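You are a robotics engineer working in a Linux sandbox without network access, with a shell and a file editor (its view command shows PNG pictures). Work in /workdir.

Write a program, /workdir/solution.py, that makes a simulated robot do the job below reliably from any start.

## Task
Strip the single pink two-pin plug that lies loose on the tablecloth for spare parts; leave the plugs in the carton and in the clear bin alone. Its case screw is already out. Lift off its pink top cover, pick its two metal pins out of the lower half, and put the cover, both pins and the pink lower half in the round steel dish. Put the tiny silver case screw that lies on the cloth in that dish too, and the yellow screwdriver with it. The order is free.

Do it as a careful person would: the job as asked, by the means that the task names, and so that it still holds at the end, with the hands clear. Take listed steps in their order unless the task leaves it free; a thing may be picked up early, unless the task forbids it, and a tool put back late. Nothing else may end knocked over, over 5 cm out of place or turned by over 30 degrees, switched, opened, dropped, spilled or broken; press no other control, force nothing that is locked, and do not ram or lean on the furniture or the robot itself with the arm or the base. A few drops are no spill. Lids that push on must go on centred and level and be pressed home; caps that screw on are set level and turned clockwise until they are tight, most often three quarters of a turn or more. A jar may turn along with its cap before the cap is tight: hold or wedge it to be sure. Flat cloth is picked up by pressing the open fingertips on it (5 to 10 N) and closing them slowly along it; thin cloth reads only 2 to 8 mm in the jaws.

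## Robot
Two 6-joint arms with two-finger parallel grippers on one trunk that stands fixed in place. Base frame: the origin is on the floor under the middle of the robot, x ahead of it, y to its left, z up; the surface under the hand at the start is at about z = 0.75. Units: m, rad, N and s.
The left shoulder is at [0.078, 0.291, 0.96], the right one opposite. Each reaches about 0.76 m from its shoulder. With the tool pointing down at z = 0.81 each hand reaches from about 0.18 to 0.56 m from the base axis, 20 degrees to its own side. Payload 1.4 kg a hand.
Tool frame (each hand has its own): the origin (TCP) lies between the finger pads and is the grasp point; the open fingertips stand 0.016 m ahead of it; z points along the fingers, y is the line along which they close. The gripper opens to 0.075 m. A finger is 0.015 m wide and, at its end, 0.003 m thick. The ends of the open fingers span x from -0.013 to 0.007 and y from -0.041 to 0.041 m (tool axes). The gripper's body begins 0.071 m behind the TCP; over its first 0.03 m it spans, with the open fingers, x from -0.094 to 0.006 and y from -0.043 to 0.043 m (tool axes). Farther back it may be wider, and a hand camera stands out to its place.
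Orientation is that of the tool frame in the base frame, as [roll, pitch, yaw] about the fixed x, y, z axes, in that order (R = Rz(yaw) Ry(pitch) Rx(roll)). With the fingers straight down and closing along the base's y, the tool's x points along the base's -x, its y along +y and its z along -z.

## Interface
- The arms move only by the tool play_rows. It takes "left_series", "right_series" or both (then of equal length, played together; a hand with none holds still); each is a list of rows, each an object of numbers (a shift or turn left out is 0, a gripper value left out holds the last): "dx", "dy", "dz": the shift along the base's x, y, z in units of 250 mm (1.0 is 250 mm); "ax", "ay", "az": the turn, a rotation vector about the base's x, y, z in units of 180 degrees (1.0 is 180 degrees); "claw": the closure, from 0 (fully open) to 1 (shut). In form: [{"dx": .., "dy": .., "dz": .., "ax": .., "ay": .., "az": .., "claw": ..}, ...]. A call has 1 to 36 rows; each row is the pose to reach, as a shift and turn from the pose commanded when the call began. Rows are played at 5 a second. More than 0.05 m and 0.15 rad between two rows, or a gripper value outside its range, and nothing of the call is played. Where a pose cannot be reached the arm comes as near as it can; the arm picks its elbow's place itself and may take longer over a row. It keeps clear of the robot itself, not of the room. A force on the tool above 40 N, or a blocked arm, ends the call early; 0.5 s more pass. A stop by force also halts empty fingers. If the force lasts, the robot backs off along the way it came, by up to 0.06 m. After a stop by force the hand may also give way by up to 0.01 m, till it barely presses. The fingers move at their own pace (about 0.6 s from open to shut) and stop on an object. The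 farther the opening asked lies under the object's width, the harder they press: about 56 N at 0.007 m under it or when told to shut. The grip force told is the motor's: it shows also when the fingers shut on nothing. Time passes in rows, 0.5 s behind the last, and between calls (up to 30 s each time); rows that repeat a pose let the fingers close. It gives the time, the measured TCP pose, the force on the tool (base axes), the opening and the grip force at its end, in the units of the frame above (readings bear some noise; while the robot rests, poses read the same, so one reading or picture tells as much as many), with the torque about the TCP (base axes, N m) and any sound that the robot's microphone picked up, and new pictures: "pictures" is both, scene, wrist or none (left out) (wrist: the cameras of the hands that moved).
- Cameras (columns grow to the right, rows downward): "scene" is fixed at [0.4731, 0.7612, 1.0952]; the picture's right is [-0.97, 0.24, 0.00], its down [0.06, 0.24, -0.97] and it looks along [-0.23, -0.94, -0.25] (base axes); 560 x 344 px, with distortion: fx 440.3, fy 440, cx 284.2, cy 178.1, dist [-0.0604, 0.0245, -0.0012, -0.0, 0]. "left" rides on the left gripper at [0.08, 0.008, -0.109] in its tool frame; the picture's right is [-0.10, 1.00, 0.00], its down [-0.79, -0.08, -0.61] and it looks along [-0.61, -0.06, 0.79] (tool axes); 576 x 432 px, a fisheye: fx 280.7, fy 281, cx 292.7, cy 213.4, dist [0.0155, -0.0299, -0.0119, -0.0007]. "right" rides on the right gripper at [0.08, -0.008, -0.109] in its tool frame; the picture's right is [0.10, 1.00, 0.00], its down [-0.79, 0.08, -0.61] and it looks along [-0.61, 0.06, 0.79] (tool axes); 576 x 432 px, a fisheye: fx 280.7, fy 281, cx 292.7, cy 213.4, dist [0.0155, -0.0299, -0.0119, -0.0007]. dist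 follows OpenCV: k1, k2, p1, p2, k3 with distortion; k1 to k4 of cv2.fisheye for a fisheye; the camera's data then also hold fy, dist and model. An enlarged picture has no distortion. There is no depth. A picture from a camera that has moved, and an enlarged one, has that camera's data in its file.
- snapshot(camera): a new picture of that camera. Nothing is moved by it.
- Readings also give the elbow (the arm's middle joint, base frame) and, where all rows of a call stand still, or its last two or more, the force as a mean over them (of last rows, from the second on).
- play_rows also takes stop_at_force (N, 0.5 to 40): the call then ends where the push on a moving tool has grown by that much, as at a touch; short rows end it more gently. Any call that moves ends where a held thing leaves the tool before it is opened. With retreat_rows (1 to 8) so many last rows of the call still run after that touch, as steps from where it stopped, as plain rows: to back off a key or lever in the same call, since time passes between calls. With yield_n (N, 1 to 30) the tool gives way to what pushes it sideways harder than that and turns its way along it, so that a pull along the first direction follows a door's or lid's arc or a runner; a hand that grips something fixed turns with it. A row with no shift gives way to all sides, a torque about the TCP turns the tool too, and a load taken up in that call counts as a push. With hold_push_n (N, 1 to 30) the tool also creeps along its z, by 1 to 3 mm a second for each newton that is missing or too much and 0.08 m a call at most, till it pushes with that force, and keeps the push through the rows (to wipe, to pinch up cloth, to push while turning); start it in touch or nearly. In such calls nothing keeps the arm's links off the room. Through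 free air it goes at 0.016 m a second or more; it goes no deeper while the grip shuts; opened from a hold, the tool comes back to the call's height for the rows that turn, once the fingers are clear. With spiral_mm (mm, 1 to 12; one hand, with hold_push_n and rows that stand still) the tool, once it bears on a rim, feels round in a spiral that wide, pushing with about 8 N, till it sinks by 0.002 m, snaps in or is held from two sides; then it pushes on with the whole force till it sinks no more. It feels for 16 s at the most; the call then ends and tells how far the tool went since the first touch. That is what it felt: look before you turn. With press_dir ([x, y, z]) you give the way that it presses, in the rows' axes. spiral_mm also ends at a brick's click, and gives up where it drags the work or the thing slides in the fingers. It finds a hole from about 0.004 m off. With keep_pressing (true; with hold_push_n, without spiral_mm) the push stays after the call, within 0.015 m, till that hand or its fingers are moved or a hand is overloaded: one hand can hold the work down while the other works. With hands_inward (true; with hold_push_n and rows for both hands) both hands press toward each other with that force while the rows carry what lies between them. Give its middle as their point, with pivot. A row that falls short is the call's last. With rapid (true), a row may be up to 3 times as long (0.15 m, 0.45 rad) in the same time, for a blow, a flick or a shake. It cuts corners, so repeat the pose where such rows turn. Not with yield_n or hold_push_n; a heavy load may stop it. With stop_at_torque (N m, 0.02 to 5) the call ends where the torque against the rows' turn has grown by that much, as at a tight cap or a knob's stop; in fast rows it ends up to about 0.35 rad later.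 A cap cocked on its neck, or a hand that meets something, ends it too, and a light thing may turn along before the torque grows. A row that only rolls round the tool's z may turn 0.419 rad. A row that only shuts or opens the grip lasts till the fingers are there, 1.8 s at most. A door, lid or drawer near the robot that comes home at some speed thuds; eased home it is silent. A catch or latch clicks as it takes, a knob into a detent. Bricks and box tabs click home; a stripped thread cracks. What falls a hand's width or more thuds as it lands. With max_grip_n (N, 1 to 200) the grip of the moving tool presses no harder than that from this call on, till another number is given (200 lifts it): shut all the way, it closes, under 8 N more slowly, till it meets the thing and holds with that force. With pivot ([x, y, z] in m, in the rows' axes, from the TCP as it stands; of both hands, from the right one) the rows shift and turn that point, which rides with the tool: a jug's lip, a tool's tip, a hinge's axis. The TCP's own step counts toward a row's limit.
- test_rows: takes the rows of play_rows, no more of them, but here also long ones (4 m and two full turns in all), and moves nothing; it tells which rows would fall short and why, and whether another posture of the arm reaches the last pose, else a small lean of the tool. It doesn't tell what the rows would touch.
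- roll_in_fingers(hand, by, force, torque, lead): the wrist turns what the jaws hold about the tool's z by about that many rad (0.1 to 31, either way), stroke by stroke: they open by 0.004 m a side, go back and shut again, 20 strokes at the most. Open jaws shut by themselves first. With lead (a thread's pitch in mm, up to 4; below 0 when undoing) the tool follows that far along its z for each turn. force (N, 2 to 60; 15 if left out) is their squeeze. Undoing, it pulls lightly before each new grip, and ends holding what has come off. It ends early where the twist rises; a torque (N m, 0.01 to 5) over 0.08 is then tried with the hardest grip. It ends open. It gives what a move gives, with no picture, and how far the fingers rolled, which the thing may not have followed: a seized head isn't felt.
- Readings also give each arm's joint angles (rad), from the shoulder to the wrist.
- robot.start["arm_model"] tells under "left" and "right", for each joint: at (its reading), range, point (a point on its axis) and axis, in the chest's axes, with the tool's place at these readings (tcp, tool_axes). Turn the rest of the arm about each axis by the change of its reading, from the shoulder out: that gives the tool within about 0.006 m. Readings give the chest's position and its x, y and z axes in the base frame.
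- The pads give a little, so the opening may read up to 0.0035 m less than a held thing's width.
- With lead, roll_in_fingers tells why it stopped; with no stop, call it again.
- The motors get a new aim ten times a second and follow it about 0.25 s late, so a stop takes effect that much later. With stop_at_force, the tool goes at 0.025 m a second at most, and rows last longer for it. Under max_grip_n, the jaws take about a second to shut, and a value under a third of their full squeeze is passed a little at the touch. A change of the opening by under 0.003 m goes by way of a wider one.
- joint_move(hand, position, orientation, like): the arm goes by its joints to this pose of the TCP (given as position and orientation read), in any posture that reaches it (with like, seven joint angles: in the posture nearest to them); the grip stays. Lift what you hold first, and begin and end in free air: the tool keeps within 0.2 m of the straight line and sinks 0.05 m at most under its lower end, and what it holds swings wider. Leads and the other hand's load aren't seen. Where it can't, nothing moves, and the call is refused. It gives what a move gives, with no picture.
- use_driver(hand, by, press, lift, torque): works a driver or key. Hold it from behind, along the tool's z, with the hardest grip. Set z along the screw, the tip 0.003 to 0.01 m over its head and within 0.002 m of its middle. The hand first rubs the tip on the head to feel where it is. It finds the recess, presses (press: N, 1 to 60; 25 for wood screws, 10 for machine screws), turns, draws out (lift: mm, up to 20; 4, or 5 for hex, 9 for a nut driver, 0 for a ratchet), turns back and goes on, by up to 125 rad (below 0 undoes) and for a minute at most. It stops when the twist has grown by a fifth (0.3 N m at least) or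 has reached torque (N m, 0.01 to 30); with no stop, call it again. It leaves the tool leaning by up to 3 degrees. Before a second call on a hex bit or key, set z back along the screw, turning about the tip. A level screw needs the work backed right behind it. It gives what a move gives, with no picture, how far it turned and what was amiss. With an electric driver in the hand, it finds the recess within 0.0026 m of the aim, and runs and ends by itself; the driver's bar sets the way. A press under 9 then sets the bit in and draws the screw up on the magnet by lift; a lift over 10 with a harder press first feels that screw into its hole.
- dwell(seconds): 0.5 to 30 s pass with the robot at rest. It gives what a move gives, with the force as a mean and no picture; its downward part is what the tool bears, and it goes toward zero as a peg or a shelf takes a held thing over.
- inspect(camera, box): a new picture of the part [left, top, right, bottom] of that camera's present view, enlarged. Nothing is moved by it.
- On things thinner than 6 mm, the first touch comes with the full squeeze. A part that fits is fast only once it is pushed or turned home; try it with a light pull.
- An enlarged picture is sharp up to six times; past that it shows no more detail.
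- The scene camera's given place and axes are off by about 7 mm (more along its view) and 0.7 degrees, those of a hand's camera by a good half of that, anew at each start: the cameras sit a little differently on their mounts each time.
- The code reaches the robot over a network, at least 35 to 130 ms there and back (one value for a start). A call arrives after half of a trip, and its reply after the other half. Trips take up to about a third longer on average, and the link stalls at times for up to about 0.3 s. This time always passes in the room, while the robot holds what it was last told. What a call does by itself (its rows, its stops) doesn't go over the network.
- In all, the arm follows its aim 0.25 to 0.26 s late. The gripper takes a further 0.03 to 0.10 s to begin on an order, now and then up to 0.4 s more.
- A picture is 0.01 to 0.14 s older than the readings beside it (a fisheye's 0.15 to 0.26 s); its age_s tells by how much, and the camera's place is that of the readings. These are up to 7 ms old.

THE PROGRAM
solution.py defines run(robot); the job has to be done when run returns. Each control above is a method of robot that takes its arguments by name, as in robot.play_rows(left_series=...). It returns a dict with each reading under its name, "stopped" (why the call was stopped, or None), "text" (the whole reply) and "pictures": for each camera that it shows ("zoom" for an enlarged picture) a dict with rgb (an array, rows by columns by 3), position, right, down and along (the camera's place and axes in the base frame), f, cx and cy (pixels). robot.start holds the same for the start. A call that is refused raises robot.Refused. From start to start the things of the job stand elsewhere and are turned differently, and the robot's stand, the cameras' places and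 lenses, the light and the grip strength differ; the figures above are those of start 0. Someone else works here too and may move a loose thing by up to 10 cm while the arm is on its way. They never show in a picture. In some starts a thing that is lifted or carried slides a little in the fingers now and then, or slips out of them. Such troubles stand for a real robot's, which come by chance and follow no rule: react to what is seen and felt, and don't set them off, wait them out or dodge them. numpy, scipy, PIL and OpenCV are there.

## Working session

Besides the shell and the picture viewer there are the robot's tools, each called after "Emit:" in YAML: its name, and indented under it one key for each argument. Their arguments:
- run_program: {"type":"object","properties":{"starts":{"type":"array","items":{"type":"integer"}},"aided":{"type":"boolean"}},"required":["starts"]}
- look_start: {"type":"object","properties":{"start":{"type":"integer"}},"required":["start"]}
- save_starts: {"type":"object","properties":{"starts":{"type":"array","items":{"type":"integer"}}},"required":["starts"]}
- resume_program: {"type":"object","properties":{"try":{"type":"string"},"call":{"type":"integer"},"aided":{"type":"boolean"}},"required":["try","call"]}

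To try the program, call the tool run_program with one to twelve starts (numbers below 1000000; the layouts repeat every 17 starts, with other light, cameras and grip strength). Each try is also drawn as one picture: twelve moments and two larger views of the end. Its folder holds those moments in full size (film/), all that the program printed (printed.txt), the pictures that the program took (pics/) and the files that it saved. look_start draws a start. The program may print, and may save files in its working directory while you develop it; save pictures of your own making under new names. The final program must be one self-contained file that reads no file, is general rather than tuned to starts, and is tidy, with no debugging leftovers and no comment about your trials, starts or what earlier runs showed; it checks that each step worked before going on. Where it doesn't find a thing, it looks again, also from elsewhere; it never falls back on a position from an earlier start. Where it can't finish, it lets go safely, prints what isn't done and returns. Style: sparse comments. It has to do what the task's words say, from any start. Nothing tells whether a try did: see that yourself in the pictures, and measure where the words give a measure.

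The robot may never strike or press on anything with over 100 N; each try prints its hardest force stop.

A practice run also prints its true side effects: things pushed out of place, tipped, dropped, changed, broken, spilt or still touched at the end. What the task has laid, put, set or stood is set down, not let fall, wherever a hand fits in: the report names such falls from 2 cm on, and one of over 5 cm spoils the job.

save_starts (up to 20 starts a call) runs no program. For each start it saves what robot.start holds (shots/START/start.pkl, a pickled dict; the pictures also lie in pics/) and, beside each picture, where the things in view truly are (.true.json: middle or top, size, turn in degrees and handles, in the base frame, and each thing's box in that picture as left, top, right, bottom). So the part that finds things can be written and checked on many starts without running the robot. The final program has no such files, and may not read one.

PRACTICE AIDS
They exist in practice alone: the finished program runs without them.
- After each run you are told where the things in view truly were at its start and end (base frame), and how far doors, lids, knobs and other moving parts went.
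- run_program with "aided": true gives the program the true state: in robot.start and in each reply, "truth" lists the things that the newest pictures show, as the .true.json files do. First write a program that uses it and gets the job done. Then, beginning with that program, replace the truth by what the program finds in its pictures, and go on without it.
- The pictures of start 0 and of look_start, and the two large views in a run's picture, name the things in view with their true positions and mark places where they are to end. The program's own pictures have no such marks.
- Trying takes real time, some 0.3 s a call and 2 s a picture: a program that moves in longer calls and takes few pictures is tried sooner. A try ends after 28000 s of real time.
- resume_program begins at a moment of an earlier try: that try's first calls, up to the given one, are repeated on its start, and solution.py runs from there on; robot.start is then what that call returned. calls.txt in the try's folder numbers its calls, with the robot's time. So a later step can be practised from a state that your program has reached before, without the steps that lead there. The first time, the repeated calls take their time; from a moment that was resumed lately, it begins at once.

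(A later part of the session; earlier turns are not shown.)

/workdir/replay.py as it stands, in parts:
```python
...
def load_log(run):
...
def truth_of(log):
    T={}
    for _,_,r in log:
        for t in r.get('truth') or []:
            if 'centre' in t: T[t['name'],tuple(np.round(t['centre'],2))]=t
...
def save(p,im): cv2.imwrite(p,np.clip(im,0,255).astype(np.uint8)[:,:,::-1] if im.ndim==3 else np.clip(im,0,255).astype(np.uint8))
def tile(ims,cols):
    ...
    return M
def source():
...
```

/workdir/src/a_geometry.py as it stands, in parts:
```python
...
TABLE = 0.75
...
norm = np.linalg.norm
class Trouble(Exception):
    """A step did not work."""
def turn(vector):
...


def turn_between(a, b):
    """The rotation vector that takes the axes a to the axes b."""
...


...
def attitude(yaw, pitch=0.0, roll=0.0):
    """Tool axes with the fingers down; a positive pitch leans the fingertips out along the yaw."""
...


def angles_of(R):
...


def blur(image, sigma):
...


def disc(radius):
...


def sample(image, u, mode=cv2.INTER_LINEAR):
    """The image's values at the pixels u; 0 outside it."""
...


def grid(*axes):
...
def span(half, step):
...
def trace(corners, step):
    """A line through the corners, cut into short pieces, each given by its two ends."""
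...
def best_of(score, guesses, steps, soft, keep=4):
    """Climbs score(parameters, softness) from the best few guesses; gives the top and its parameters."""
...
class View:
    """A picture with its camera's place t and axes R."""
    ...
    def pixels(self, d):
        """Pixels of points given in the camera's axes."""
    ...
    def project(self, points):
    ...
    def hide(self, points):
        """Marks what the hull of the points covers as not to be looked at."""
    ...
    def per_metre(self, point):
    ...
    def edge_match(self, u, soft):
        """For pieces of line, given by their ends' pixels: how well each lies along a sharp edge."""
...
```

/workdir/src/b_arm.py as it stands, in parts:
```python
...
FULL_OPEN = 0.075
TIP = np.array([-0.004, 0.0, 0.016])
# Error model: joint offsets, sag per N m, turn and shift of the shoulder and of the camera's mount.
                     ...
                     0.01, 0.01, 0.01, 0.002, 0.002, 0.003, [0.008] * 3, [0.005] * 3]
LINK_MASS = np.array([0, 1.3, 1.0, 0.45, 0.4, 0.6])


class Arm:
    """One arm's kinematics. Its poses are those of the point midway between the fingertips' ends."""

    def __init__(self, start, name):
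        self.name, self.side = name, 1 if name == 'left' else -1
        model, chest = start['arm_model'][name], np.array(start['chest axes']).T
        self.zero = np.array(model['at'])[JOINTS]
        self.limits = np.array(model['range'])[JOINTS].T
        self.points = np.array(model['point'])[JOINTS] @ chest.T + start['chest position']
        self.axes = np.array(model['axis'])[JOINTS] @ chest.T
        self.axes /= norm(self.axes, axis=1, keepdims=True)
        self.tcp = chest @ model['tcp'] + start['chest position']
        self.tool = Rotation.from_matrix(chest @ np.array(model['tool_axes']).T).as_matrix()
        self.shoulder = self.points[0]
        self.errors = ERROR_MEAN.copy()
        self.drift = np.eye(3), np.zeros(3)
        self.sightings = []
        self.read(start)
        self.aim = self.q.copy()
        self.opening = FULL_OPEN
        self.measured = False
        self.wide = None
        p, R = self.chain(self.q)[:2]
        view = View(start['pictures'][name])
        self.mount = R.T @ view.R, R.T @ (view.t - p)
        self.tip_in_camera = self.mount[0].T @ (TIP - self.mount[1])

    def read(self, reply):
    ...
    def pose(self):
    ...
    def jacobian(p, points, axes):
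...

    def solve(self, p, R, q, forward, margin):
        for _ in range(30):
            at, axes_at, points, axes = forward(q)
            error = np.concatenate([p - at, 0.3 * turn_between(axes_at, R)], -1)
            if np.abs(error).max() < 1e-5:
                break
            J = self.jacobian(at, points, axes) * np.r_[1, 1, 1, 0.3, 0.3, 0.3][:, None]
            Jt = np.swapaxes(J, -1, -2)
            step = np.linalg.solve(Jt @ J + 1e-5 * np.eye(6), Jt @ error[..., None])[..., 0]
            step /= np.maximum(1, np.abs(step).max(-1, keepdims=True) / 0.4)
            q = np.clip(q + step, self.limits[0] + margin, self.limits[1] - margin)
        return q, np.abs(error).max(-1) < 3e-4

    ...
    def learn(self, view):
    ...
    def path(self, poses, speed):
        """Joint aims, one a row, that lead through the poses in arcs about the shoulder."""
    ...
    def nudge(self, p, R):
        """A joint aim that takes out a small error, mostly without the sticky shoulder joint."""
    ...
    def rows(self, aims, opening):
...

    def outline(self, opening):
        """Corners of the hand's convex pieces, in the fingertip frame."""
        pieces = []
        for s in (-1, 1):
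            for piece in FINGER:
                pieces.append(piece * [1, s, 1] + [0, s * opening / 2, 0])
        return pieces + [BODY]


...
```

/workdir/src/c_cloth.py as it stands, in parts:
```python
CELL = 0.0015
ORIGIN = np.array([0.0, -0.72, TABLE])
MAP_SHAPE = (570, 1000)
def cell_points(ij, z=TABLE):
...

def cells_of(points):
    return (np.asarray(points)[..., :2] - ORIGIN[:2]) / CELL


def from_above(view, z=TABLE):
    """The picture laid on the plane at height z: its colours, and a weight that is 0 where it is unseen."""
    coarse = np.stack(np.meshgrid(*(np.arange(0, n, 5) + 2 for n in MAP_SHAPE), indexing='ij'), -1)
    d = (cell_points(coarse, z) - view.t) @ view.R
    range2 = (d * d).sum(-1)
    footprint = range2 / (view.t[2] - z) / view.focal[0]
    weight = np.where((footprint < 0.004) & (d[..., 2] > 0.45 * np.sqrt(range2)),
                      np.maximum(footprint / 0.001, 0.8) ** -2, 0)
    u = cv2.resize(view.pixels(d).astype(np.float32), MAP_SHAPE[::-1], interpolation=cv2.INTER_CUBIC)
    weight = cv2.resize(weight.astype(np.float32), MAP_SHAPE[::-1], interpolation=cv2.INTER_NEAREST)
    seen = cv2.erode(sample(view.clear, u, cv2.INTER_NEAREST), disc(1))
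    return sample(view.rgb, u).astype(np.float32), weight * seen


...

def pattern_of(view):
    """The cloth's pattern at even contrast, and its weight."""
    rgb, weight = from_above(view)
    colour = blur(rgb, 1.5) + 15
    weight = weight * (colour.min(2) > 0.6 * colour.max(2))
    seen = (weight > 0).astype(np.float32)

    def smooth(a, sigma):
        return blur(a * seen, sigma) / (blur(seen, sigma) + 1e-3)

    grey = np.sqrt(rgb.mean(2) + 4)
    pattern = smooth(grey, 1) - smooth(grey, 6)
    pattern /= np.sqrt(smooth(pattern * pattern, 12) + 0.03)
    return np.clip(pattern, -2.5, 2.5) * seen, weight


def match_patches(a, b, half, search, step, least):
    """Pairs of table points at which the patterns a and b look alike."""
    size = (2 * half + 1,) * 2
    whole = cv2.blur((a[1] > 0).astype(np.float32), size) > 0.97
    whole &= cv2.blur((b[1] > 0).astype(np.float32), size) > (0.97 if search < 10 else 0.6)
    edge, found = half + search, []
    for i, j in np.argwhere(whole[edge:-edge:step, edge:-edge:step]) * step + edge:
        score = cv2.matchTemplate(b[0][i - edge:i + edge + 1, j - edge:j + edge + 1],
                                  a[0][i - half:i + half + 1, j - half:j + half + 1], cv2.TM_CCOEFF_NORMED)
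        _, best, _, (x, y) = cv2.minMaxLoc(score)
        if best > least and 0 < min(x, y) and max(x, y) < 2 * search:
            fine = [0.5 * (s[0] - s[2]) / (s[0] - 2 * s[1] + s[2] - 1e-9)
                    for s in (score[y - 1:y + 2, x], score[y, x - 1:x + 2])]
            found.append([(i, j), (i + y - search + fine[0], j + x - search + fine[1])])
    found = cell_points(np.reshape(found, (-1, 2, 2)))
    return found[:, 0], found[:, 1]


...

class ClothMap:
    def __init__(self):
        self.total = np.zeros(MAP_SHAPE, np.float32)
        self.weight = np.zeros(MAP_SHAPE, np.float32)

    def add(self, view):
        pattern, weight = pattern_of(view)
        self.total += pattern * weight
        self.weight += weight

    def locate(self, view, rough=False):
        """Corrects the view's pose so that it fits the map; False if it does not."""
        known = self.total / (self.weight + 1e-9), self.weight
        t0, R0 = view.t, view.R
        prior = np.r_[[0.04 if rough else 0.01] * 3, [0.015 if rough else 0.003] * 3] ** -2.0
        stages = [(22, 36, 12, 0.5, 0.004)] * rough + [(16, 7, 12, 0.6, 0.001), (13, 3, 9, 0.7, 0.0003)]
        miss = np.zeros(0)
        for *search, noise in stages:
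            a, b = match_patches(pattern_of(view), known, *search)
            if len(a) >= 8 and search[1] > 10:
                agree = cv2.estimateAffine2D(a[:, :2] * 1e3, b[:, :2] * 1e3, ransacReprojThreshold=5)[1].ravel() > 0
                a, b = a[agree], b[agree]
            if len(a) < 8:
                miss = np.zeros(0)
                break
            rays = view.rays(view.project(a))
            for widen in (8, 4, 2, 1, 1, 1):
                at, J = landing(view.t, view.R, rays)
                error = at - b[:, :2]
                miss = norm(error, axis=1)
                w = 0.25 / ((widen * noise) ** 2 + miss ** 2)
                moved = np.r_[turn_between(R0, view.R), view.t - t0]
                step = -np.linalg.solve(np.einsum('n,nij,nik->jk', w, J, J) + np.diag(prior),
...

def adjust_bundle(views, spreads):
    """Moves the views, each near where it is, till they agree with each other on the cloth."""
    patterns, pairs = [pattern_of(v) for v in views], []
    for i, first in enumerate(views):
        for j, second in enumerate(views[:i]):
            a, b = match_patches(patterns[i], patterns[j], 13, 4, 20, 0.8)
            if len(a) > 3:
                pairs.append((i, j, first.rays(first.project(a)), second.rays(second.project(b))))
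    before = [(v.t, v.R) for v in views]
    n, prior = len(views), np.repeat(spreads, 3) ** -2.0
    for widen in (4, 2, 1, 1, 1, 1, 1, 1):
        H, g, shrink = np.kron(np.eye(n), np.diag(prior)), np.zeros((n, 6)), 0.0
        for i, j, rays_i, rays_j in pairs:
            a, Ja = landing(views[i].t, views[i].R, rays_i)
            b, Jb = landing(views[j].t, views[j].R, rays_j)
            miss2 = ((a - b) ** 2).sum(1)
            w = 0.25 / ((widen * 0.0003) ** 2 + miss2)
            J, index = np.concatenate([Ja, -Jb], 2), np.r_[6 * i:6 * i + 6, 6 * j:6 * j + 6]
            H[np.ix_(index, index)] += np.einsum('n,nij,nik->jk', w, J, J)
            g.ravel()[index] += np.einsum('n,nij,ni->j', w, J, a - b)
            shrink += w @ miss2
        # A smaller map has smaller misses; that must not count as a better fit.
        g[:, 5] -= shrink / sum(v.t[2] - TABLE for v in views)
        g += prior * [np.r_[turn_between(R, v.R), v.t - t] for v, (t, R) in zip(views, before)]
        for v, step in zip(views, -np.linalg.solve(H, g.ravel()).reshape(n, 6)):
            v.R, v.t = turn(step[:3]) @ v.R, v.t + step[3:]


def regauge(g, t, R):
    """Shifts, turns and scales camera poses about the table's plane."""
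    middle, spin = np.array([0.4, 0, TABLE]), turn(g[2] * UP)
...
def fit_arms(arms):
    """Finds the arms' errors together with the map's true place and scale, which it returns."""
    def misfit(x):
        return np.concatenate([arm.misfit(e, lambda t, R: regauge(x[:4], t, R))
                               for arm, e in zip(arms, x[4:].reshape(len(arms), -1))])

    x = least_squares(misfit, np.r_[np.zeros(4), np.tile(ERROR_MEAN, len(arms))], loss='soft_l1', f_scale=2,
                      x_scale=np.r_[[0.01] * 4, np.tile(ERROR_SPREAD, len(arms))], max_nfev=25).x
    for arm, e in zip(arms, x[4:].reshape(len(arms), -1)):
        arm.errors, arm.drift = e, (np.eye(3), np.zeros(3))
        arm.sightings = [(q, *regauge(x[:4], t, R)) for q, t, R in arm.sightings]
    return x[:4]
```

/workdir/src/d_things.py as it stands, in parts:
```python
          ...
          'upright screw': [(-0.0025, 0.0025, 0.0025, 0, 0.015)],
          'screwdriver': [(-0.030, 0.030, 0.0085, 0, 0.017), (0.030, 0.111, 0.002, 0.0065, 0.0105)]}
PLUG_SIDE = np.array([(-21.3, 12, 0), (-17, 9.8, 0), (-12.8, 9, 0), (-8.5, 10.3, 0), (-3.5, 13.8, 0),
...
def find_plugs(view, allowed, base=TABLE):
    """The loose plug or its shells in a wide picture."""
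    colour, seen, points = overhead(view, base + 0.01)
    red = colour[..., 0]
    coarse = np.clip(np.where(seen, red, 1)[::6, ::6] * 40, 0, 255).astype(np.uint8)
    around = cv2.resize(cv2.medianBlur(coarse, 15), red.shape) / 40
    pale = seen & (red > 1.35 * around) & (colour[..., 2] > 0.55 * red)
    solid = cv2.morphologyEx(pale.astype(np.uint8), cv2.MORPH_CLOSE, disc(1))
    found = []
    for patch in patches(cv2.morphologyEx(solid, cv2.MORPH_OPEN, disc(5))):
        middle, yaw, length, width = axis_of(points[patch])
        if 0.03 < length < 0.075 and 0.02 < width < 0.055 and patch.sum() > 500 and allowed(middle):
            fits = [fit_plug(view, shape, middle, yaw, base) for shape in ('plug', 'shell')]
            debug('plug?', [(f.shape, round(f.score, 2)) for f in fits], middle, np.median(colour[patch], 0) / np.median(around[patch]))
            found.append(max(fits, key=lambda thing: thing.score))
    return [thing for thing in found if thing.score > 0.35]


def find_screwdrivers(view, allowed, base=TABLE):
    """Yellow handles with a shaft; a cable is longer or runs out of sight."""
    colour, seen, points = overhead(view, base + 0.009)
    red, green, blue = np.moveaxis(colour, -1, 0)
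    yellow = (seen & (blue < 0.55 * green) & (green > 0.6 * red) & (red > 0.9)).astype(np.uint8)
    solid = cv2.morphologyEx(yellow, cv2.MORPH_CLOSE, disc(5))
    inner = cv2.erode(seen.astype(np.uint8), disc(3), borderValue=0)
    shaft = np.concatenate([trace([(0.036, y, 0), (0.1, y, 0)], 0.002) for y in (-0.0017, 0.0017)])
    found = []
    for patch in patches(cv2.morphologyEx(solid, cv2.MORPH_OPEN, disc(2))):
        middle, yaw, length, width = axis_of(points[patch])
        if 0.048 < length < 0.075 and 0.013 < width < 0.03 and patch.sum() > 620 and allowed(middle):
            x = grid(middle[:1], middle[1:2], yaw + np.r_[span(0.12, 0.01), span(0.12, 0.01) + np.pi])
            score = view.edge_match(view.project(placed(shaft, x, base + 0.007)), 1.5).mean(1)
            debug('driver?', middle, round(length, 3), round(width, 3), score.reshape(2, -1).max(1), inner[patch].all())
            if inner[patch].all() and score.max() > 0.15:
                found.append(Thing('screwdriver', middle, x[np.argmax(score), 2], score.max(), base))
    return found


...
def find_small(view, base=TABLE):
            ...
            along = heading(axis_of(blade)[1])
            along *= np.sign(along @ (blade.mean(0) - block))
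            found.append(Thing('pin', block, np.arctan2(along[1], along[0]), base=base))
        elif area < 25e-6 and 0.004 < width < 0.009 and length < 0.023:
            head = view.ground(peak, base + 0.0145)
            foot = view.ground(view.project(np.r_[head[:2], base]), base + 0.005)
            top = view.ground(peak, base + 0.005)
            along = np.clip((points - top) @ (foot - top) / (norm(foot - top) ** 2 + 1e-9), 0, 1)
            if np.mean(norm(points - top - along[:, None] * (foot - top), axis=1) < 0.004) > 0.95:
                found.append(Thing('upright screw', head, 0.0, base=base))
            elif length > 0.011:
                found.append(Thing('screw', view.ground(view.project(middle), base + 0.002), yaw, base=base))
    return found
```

```bash
cd /workdir && python3 - <<'E'
s=open('src/c_cloth.py').read()
a=s.index('def from_above'); b=s.index('def match_patches')
s=s[:a]+'''def pattern_of(view):
    """The cloth's pattern in the picture, laid on the map at even contrast, and its weight (0 if unseen)."""
    if 'grey' not in view.cache:
        colour = blur(view.rgb.astype(np.float32), 2) + 15
        view.cache['grey'] = np.sqrt(view.rgb.mean(2, dtype=np.float32) + 4), colour.min(2) > 0.6 * colour.max(2)
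    grey, colourless = view.cache['grey']
    coarse = np.stack(np.meshgrid(*(np.arange(0, n, 5) + 2 for n in MAP_SHAPE), indexing='ij'), -1)
    d = (cell_points(coarse) - view.t) @ view.R
    range2 = (d * d).sum(-1)
    footprint = range2 / (view.t[2] - TABLE) / view.focal[0]
    weight = np.where((footprint < 0.004) & (d[..., 2] > 0.45 * np.sqrt(range2)),
                      np.maximum(footprint / 0.001, 0.8) ** -2, 0)
    u = cv2.resize(view.pixels(d).astype(np.float32), MAP_SHAPE[::-1], interpolation=cv2.INTER_CUBIC)
    weight = cv2.resize(weight.astype(np.float32), MAP_SHAPE[::-1], interpolation=cv2.INTER_NEAREST)
    weight *= cv2.erode(cv2.remap(view.clear * colourless, u, None, cv2.INTER_NEAREST), disc(1))
    seen = (weight > 0).astype(np.float32)

    def smooth(a, size):
        total, count = (cv2.blur(cv2.blur(b, (size, size)), (size, size)) for b in (a * seen, seen))
        return total / (count + 1e-3)

    grey = cv2.remap(grey, u, None, cv2.INTER_LINEAR)
    pattern = smooth(grey, 3) - smooth(grey, 15)
    pattern /= np.sqrt(smooth(pattern * pattern, 29) + 0.03)
    return np.clip(pattern, -2.5, 2.5) * seen, weight


'''+s[b:]
s=s.replace('''    whole = cv2.blur((a[1] > 0).astype(np.float32), size) > 0.97
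    whole &= cv2.blur((b[1] > 0).astype(np.float32), size) > (0.97 if search < 10 else 0.6)
''','''    whole = cv2.blur(np.uint8(a[1] > 0) * 100, size) > 97
    whole &= cv2.blur(np.uint8(b[1] > 0) * 100, size) > (97 if search < 10 else 60)
''')
a=s.index('class ClothMap'); b=s.index('    def locate')
s=s[:a]+'''class ClothMap:
    def __init__(self, views):
        self.total, self.weight = np.zeros((2, *MAP_SHAPE), np.float32)
        self.sums = np.zeros((3, *MAP_SHAPE), np.float32)
        for view in views:
            self.add(view)

    def add(self, view):
        pattern, weight = pattern_of(view)
        self.total += pattern * weight
        self.weight += weight
        self.sums += [pattern * np.sqrt(weight), pattern * pattern * weight, np.sqrt(weight)]

    def table(self):
        """Where pictures agree on the pattern, and the hull of that: the bare cloth and the table."""
        agreement = (self.sums[0] ** 2 - self.sums[1]) / (self.sums[2] ** 2 - self.weight + 1e-3)
        bare = cv2.morphologyEx(np.uint8(blur(agreement, 7) > 0.3), cv2.MORPH_OPEN, disc(8))
        _, labels, stats, _ = cv2.connectedComponentsWithStats(bare)
        if len(stats) < 2:
            raise Trouble('the tablecloth is not in sight')
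        bare = np.uint8(labels == 1 + np.argmax(stats[1:, cv2.CC_STAT_AREA]))
        hull = cv2.fillConvexPoly(np.zeros_like(bare), cv2.convexHull(cv2.findNonZero(bare)), 1)
        return cv2.morphologyEx(bare, cv2.MORPH_CLOSE, disc(12)), hull

'''+s[b:]
s=s.replace('''def adjust_bundle(views, spreads):
    """Moves the views, each near where it is, till they agree with each other on the cloth."""
    patterns, pairs = [pattern_of(v) for v in views], []
''','''def adjust_bundle(views, table):
    """Moves the views till they agree with each other on the table; gives each one's count of matches."""
    patterns, pairs = [(pattern, weight * table) for pattern, weight in map(pattern_of, views)], []
''')
s=s.replace("np.repeat(spreads, 3) ** -2.0","np.repeat((0.05, 0.02), 3) ** -2.0")
s=s.replace('''            v.R, v.t = turn(step[:3]) @ v.R, v.t + step[3:]


def regauge''','''            v.R, v.t = turn(step[:3]) @ v.R, v.t + step[3:]
    return [sum(len(pair[2]) for pair in pairs if k in pair[:2]) for k in range(n)]


def regauge''')
s=s.replace('''def cells_of(points):
    return (np.asarray(points)[..., :2] - ORIGIN[:2]) / CELL
''','''def cells_of(points):
    return (np.asarray(points)[..., :2] - ORIGIN[:2]) / CELL


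def on_map(layer, points):
    return sample(layer, cells_of(points)[..., ::-1], cv2.INTER_NEAREST)
''')
s=s.replace("loss='soft_l1', f_scale=2,\n                      x_scale=np.r_[[0.01] * 4","loss='soft_l1', f_scale=2,\n                      x_scale=np.r_[[0.01] * 4")
open('src/c_cloth.py','w').write(s)

s=open('src/b_arm.py').read()
s=s.replace("TIP = np.array([-0.004, 0.0, 0.016])","TIP = np.array([-0.001, 0.0, 0.016])")
a=s.index('    def outline')
s=s[:a]+'''    def measure_fingers(self, views):
        """Finds the open fingertips in enlarged pictures of each, which shows how the camera sits."""
        ahead = self.tip_in_camera / norm(self.tip_in_camera)
        lines = [(FINGER_EDGES + [0, FULL_OPEN / 2, 0]) * [1, s, 1] @ self.mount[0] for s in (-1, 1)]

        def tips(x):
            return self.tip_in_camera + x[..., :3] * [1, 1, 0] + x[..., 2:3] * ahead

        def score(x, soft):
            spin = turn(-x[:, 3:] * ahead)[:, None]
            return np.mean([view.edge_match(view.pixels(line @ spin + tips(x)[:, None, None]), soft).mean(1)
                            for view, line in zip(views, lines)], 0)

        guesses = grid(span(0.014, 0.0008), span(0.014, 0.0008), span(0.016, 0.003), [0.0])
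        top, x = best_of(score, guesses, [0.0008, 0.0008, 0.003, 0.01], 5)
        debug('fingers', self.name, round(top, 2), x * 1000)
        if top > 0.25:
            self.tip_in_camera, self.measured = tips(x), True


def finger_points(heights, side, opening):
    """Points on a finger at these heights above its end, in the fingertip frame."""
    front, back, thick = (np.interp(heights, FINGER[:, 0], column) for column in FINGER[:, 1:].T)
    return np.concatenate([np.c_[x, side * (opening / 2 + y), -np.asarray(heights)]
                           for x in (front, (front + back) / 2, back) for y in (0 * thick, thick)])


def hand_points(opening):
    heights = np.r_[np.arange(0, 0.048, 0.004), 0.055, 0.064]
    body = grid((0.008, -0.04, -0.094), (-0.045, 0, 0.045), [-0.087])
    camera = grid((0.055, 0.1), (-0.03, 0.03), [-0.105])
    return np.r_[finger_points(heights, -1, opening), finger_points(heights, 1, opening), body, camera]


'''
s=s.replace('''LINK_MASS = np.array([0, 1.3, 1.0, 0.45, 0.4, 0.6])
''','''LINK_MASS = np.array([0, 1.3, 1.0, 0.45, 0.4, 0.6])
# A finger's height above its end, front, back and thickness; and its outline as the hand's camera sees it.
FINGER = np.array([(0, 5.5, -5, 3), (13.5, 7, -17.5, 5), (25, 8.5, -25, 7), (48, 11, -42, 18),
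                   (64, 11, -90, 26), (87, 11, -90, 26)]) * 1e-3
FINGER_EDGES = trace(np.array([(-24.6, 0, -25), (-17.2, 0, -13.5), (-4.8, 0, 0), (5.5, 0, 0), (5.5, 2.9, 0.8),
                               (8.5, 4.8, -24)]) * 1e-3, 0.001)
''')
s=s.replace('''    def solve(self, p, R, q, forward, margin):
        for _ in range(30):
            at, axes_at, points, axes = forward(q)
            error = np.concatenate([p - at, 0.3 * turn_between(axes_at, R)], -1)
            if np.abs(error).max() < 1e-5:
                break
            J = self.jacobian(at, points, axes) * np.r_[1, 1, 1, 0.3, 0.3, 0.3][:, None]
''','''    def solve(self, p, R, q, forward, margin):
        for _ in range(16):
            at, axes_at, points, axes = forward(q)
            error = np.concatenate([p - at, 0.3 * turn_between(axes_at, R)], -1)
            if np.abs(error).max() < 1e-5:
                break
            J = self.jacobian(at, points, axes) * np.r_[1, 1, 1, 0.3, 0.3, 0.3][:, None]
''')
open('src/b_arm.py','w').write(s)

s=open('src/d_things.py').read()
s=s.replace("(-0.030, 0.030, 0.0085, 0, 0.017), (0.030, 0.111,","(-0.0325, 0.0325, 0.0085, 0, 0.017), (0.0325, 0.1085,")
s=s.replace('''            debug('plug?', [(f.shape, round(f.score, 2)) for f in fits], middle, np.median(colour[patch], 0) / np.median(around[patch]))
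            found.append(max(fits, key=lambda thing: thing.score))
    return [thing for thing in found if thing.score > 0.35]''','''            thing = fits[0] if fits[0].score > 0.93 * fits[1].score else fits[1]
            if thing.score > 0.35:
                debug('plug?', [(f.shape, round(f.score, 2)) for f in fits], thing.p, round(np.median(red[patch] / around[patch]), 2))
            thing.score *= min(1, np.median(red[patch] / around[patch]) / 2.2)
            found.append(thing)
    return [thing for thing in found if thing.score > 0.37]''')
s=s.replace("0.048 < length < 0.075 and 0.013","0.048 < length < 0.085 and 0.013")
s=s.replace("            debug('driver?', middle, round(length, 3), round(width, 3), score.reshape(2, -1).max(1), inner[patch].all())\n","")
s=s.replace("axis=1) < 0.004) > 0.95:","axis=1) < 0.0046) > 0.96:")
open('src/d_things.py','w').write(s)
E
cat > src/e_rig.py <<'E'
# Survey poses of the left hand (x, y, z, yaw, pitch); the right hand's are mirrored.
SURVEY = [(0.40, 0.16, 0.93, -0.3, 0.0), (0.38, 0.13, 0.86, 0.7, 0.0), (0.53, 0.14, 0.88, -0.2, 0.45),
          (0.48, 0.34, 0.92, 0.5, 0.15), (0.33, 0.33, 0.85, -1.2, -0.1), (0.29, 0.17, 0.90, -0.5, -0.25)]
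PARK = (0.27, 0.33, 0.95, 0.0, 0.0)


def hand_pose(arm, x, y, z, yaw, pitch):
    return np.array([x, arm.side * y, z]), attitude(arm.side * yaw, pitch)


class Rig:
    """The robot, moving and seeing in the frame of the cloth map."""

    def __init__(self, robot):
        self.robot = robot
        self.arms = [Arm(robot.start, name) for name in ('left', 'right')]
        self.cloth, self.views = ClothMap([]), []
        self.bare = self.table = None

    def other(self, arm):
        return self.arms[arm.side > 0]

    def play(self, aims, **options):
        """Plays joint aims {arm: rows}."""
        count = max(map(len, aims.values()))
        aims = {arm: list(q) + [q[-1]] * (count - len(q)) for arm, q in aims.items()}
        for first in range(0, count, 36):
            series = {arm.name + '_series': arm.rows(q[first:first + 36], arm.opening) for arm, q in aims.items()}
            reply = self.robot.play_rows(**series, pictures='none', **options)
            stopped = reply['stopped']
            for arm in self.arms:
                arm.read(reply)
            for arm, q in aims.items():
                arm.aim = q[first:first + 36][-1]
                if stopped or np.abs(arm.aim - arm.q).max() > 0.12:
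                    arm.aim, stopped = arm.q.copy(), stopped or 'the arm fell short'
            if stopped:
                raise Trouble(stopped)

    def move(self, arm, *poses, speed=0.03):
        aims = arm.path(poses, speed)
        self.play({arm: aims + aims[-1:]})

    def grip(self, arm, opening, **options):
        arm.opening = min(opening, FULL_OPEN)
        self.play({arm: [arm.aim] * 3}, **options)

    def settle(self, arm, p, R, within):
        """Nudges the fingertips to the pose; an error across the pads counts less."""
        for tries in range(8):
            miss = norm((p - arm.pose[0]) @ attitude(angles_of(R)[0]) * [0.5, 1, 1])
            if miss < within * (1 + 0.1 * tries):
                break
            self.play({arm: [arm.nudge(p, R)]})
        debug('settled', tries, (arm.pose[0] - p) @ R * 1000)
        return miss

    def place_view(self, arm, picture):
        view = View(picture)
        view.t, view.R = arm.camera(arm.q)[:2]
        p, R = arm.pose
        for side, k in grid((-1, 1), range(len(FINGER) - 1)):
            view.hide(p + finger_points(np.linspace(*FINGER[k:k + 2, 0], 3), side, max(arm.width, 0)) @ R.T)
        view.hide(p + grid((0.008, -0.04, -0.09), (-0.05, 0, 0.05), (-0.075, -0.12)) @ R.T)
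        if arm.load is not None:
            view.hide(p + arm.load @ R.T)
        slack = 0.001 if arm.measured else 0.01
        view.clear = cv2.erode(view.clear, disc(1 + slack * view.focal[0] / 0.15))
        return view

    def snapshot(self, arm):
        arm.wide = self.place_view(arm, self.robot.snapshot(camera=arm.name)['pictures'][arm.name])
        return arm.wide

    def look(self, arm):
        """A hand picture, located on the cloth; the arm learns its true place from it."""
        view, before = self.snapshot(arm), arm.pose[0]
        view.located = self.cloth.locate(view) or (self.cloth.locate(view, rough=True) and self.cloth.locate(view))
        if view.located:
            arm.learn(view)
        debug('look', arm.name, view.located, (arm.pose[0] - before) * 1000)
        return view

    def enlarge(self, arm, u, size):
        u = np.clip(u, size, arm.wide.size - size)
        box = [int(x) for x in np.r_[u - size, u + size]]
        return self.robot.inspect(camera=arm.name, box=box)['pictures']['zoom']

    def zoom(self, arm, point, half):
        """An enlarged picture that reaches about half metres to each side of the point."""
        wide = arm.wide
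        wide.t, wide.R = arm.camera(arm.q)[:2]
        return self.place_view(arm, self.enlarge(arm, wide.project(point), np.clip(half * wide.per_metre(point), 48, 100)))

    def measure_fingers(self, arm):
        ends = np.array([(-0.012, s * FULL_OPEN / 2, 0) for s in (-1, 1)]) @ arm.mount[0] + arm.tip_in_camera
        arm.measure_fingers([View(self.enlarge(arm, u, 58)) for u in arm.wide.pixels(ends)])

    def survey(self):
        """Maps the cloth with both hands and finds the arms' errors."""
        shots = []
        for k in range(-1, len(SURVEY)):
            if k >= 0:
                aims = {arm: arm.path([hand_pose(arm, *SURVEY[k if arm.side > 0 else -1 - k])], 0.035)
                        for arm in self.arms}
                self.play({arm: q + q[-1:] * 2 for arm, q in aims.items()})
            for arm in self.arms:
                picture = (self.robot.start if k < 0 else self.robot.snapshot(camera=arm.name))['pictures'][arm.name]
                arm.wide = View(picture)
                if not arm.measured:
                    self.measure_fingers(arm)
                arm.wide = self.place_view(arm, picture)
                shots.append((arm, arm.q, arm.wide))
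        self.calibrate(shots)

    def calibrate(self, shots):
        """Joins the survey's pictures, given as (arm, joint angles, view), into the map."""
        waiting = sorted(shots, key=lambda shot: -pattern_of(shot[2])[1].sum() * (shot[2].t[2] - TABLE))
        joined = [waiting.pop(0)]
        self.cloth = ClothMap([joined[0][2]])
        for _ in range(2):
            for shot in list(waiting):
                arm, q, view = shot
                same = [s for s in joined if s[0] is arm]
                if same:
                    _, near_q, near = min(same, key=lambda s: norm(s[2].t - view.t))
                    (t, R), (t0, R0) = arm.camera(q)[:2], arm.camera(near_q)[:2]
                    view.t, view.R = t + near.t - t0, near.R @ R0.T @ R
                if self.cloth.locate(view, rough=True):
                    joined.append(shot)
                    waiting = [s for s in waiting if s is not shot]
                    self.cloth.add(view)
        table = self.cloth.table()[1]
        for _ in range(2):
            counts = adjust_bundle([view for _, _, view in joined], table)
            joined = [shot for shot, count in zip(joined, counts) if count > 60]
            debug('matches', counts)
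        for arm in self.arms:
            arm.sightings = [(q, view.t, view.R) for owner, q, view in joined if owner is arm]
            if not arm.sightings or not arm.measured:
                raise Trouble(f"the {arm.name} hand's camera could not be calibrated")
        gauge = fit_arms(self.arms)
        self.views = [view for _, _, view in joined]
        for view in self.views:
            view.t, view.R = regauge(gauge, view.t, view.R)
        self.cloth = ClothMap(self.views)
        self.bare, self.table = self.cloth.table()


E
sed -i 's/        self.wide = None/        self.wide = self.load = None/' src/b_arm.py
cat > t2.py <<'E'
from replay import *
import sys,time
exec(source()); np.set_printoptions(precision=2, suppress=True, linewidth=200)
def debug(*a): print('     ',*a)
class Fake: pass
def process(run):
    log=load_log(run); robot=Fake(); robot.start=log[0][2]; rig=Rig(robot); A={a.name:a for a in rig.arms}
    old=True
    Z=[r['pictures']['zoom'] for n,_,r in log if n=='inspect']
    for a,z in zip(rig.arms,Z): a.measure_fingers([View(z)]*2)
    shots=[(a,a.q,rig.place_view(a,robot.start['pictures'][a.name])) for a in rig.arms]; done=False; out=[]
    for name,args,r in log[1:]:
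        if name=='play_rows':
            for a in rig.arms: a.read(r)
        elif not done:
            a=A[args['camera']]; shots.append((a,a.q,rig.place_view(a,r['pictures'][a.name])))
            if len(shots)==14:
                t=time.time(); rig.calibrate(shots); done=True
                print(run,'joined',len(rig.views),'time',round(time.time()-t,1))
                for a in rig.arms:
                    m=a.misfit(a.errors)[:-24].reshape(2,-1,3)
                    print('  ',a.name,len(a.sightings),'rms mm',m[0].std(0)*.5,'deg',m[1].std(0)*.115,'tip',(a.mount[0]@a.tip_in_camera+a.mount[1]+a.errors[21:24])*1000)
        else:
            a=A[args['camera']]; p=list(r['pictures'].values())[0]; v=rig.place_view(a,p); v.arm=a.name; v.file=p['file']; v.kind=name; v.width=a.width
            if name=='snapshot':
                t0,R0=v.t,v.R; t=time.time(); ok=rig.cloth.locate(v); t1=time.time()
                if ok: a.learn(v)
                print('    look',a.name,ok,(v.t-t0)*1000,np.degrees(turn_between(R0,v.R)),round(t1-t,2),round(time.time()-t1,2))
            out.append(v)
    rig.robot=None
    for v in rig.views+out: v.cache={}
    pickle.dump(dict(arms=[a.__dict__ for a in rig.arms],views=[v.__dict__ for v in rig.views],later=[v.__dict__ for v in out],cloth=rig.cloth.__dict__,truth=truth_of(log)),open(run+'/cal.pkl','wb'))
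    return rig
ims=[]
for run in sys.argv[1:]:
    rig=process(run); ims.append((rig.cloth.total/(rig.cloth.weight+1e-9)*30+60+50*rig.bare+50*rig.table)[::-2,::-2])
save('pics/a.png',tile(ims,2))
E
python3 t2.py runs/006_start7 runs/006_start0
```

```text
      fingers left 0.65 [ 2.21 -0.5  -1.35 -1.  ]
      fingers right 0.63 [-2.94 -1.1   1.5   7.7 ]
      matches [277, 197, 46, 0, 0, 0, 0, 207, 91, 193, 47]
      matches [325, 229, 269, 118, 221]
runs/006_start7 joined 5 time 23.6
   left 4 rms mm [0.12 0.21 0.18] deg [0.03 0.01 0.09] tip [ 1.81 -0.14 11.83]
   right 1 rms mm [0. 0. 0.] deg [0. 0. 0.] tip [-5.5  -1.   15.23]
    look left True [-0.29  0.37 -0.25] [-0.05 -0.05 -0.  ] 0.82 0.16
    look left True [ 0.31 -0.38 -0.14] [-0.04  0.08 -0.14] 0.42 0.16
    look left True [0.08 0.18 0.22] [ 0.02 -0.    0.22] 0.63 0.21
    look left True [-0.91 -0.27 -0.01] [-0.01  0.05  0.06] 0.7 0.27
    look left True [ 0.46 -0.41 -0.41] [ 0.04  0.09 -0.25] 0.7 0.21
      fingers left 0.55 [-7.76  2.58  3.6  -4.  ]
      fingers right 0.53 [ 1.1  -1.19  2.46 -5.8 ]
      matches [1066, 911, 585, 629, 867, 771, 455, 334, 582, 306, 574, 440, 464, 410]
      matches [1104, 935, 601, 601, 872, 827, 457, 335, 600, 330, 586, 452, 470, 420]
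runs/006_start0 joined 14 time 23.4
   left 7 rms mm [0.37 0.65 0.2 ] deg [0.06 0.1  0.15] tip [ 0.   -0.47 14.17]
   right 7 rms mm [0.14 0.16 0.29] deg [0.06 0.06 0.11] tip [ 0.17 -1.2  14.5 ]
    look left True [ 0.85 -1.07 -0.16] [ 0.    0.02 -0.12] 0.7 0.14
    look left True [ 0.38  1.77 -0.46] [0.05 0.1  0.17] 0.58 0.24
    look left True [-0.73  0.74 -0.04] [0.02 0.04 0.05] 0.58 0.15
    look left True [-2.5   1.56 -0.81] [-0.09 -0.1  -0.04] 0.46 0.16
    look right True [-2.82 -0.58 -0.9 ] [-0.07  0.02  0.03] 0.53 0.19
```

```bash
cd /workdir && cat > t9.py <<'E'
from replay import *
import sys,time
exec(source()); np.set_printoptions(precision=2, suppress=True, linewidth=200)
def debug(*a): print('     ',*a)
class Fake: pass
ims=[]
_t=ClothMap.table
def table(self):
    b,h=_t(self); ims.append((self.total/(self.weight+1e-9)*30+60+50*b+50*h)[::-2,::-2]); return b,h
ClothMap.table=table
_l=ClothMap.locate
def locate(self,v,rough=False):
    t0,R0=v.t,v.R; ok=_l(self,v,rough); print(ok,t0,(v.t-t0)*1000,np.degrees(turn_between(R0,v.R))); 
    p,w=pattern_of(v); ims.append(((p*40+100)*(w>0))[::-2,::-2]); return ok
ClothMap.locate=locate
log=load_log('runs/006_start7'); robot=Fake(); robot.start=log[0][2]; rig=Rig(robot); A={a.name:a for a in rig.arms}
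for a,z in zip(rig.arms,[r['pictures']['zoom'] for n,_,r in log if n=='inspect']): a.measure_fingers([View(z)]*2)
shots=[(a,a.q,rig.place_view(a,robot.start['pictures'][a.name])) for a in rig.arms]
for name,args,r in log[1:]:
    if name=='play_rows':
        for a in rig.arms: a.read(r)
    elif len(shots)<14: a=A[args['camera']]; shots.append((a,a.q,rig.place_view(a,r['pictures'][a.name])))
rig.calibrate(shots)
save('pics/a.png',cv2.resize(tile(ims,4),None,fx=.8,fy=.8,interpolation=cv2.INTER_AREA))
E
python3 t9.py
```

```text
      fingers left 0.65 [ 2.21 -0.5  -1.35 -1.  ]
      fingers right 0.63 [-2.94 -1.1   1.5   7.7 ]
False [0.25 0.2  1.04] [0. 0. 0.] [0. 0. 0.]
False [0.32 0.19 1.06] [0. 0. 0.] [0. 0. 0.]
False [0.19 0.01 1.09] [0. 0. 0.] [0. 0. 0.]
False [0.39 0.3  1.03] [0. 0. 0.] [0. 0. 0.]
True [0.31 0.4  0.99] [-21.1   -5.89 -11.5 ] [-4.38 -1.74  1.76]
False [0.29 0.08 0.98] [0. 0. 0.] [0. 0. 0.]
False [ 0.32 -0.19  1.05] [0. 0. 0.] [0. 0. 0.]
True [ 0.25 -0.2   1.04] [-30.7  -39.86   4.72] [-0.22 -3.22 -2.32]
False [0.38 0.17 0.95] [0. 0. 0.] [0. 0. 0.]
True [ 0.28 -0.12  0.99] [9.81 0.4  2.04] [ 2.03 -0.07  0.26]
True [ 0.36 -0.34  1.04] [-6.76 16.54 -1.45] [ 0.44 -3.09 -3.76]
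True [ 0.38 -0.21  0.96] [-3.83  8.39 -9.22] [ 0.82 -1.83 -1.8 ]
True [ 0.27 -0.42  0.99] [-9.67 -7.39 -4.77] [-0.97  1.94 -0.93]
False [0.23 0.19 1.03] [0. 0. 0.] [0. 0. 0.]
False [0.3  0.18 1.04] [0. 0. 0.] [0. 0. 0.]
True [ 0.17 -0.03  1.1 ] [-7.56 19.54 -6.66] [-2.58  1.15 -1.09]
True [0.37 0.29 1.02] [ 14.5   -5.06 -11.11] [5.67 1.44 1.71]
True [0.3  0.07 0.96] [-27.44 -16.09  25.86] [-3.81 -6.66 -3.1 ]
False [ 0.3  -0.23  1.06] [0. 0. 0.] [0. 0. 0.]
True [0.4  0.16 0.94] [ 0.6   8.95 -5.01] [-1.75 -2.3   1.04]
      matches [277, 197, 46, 0, 0, 0, 0, 207, 91, 193, 47]
      matches [325, 229, 269, 118, 221]
```

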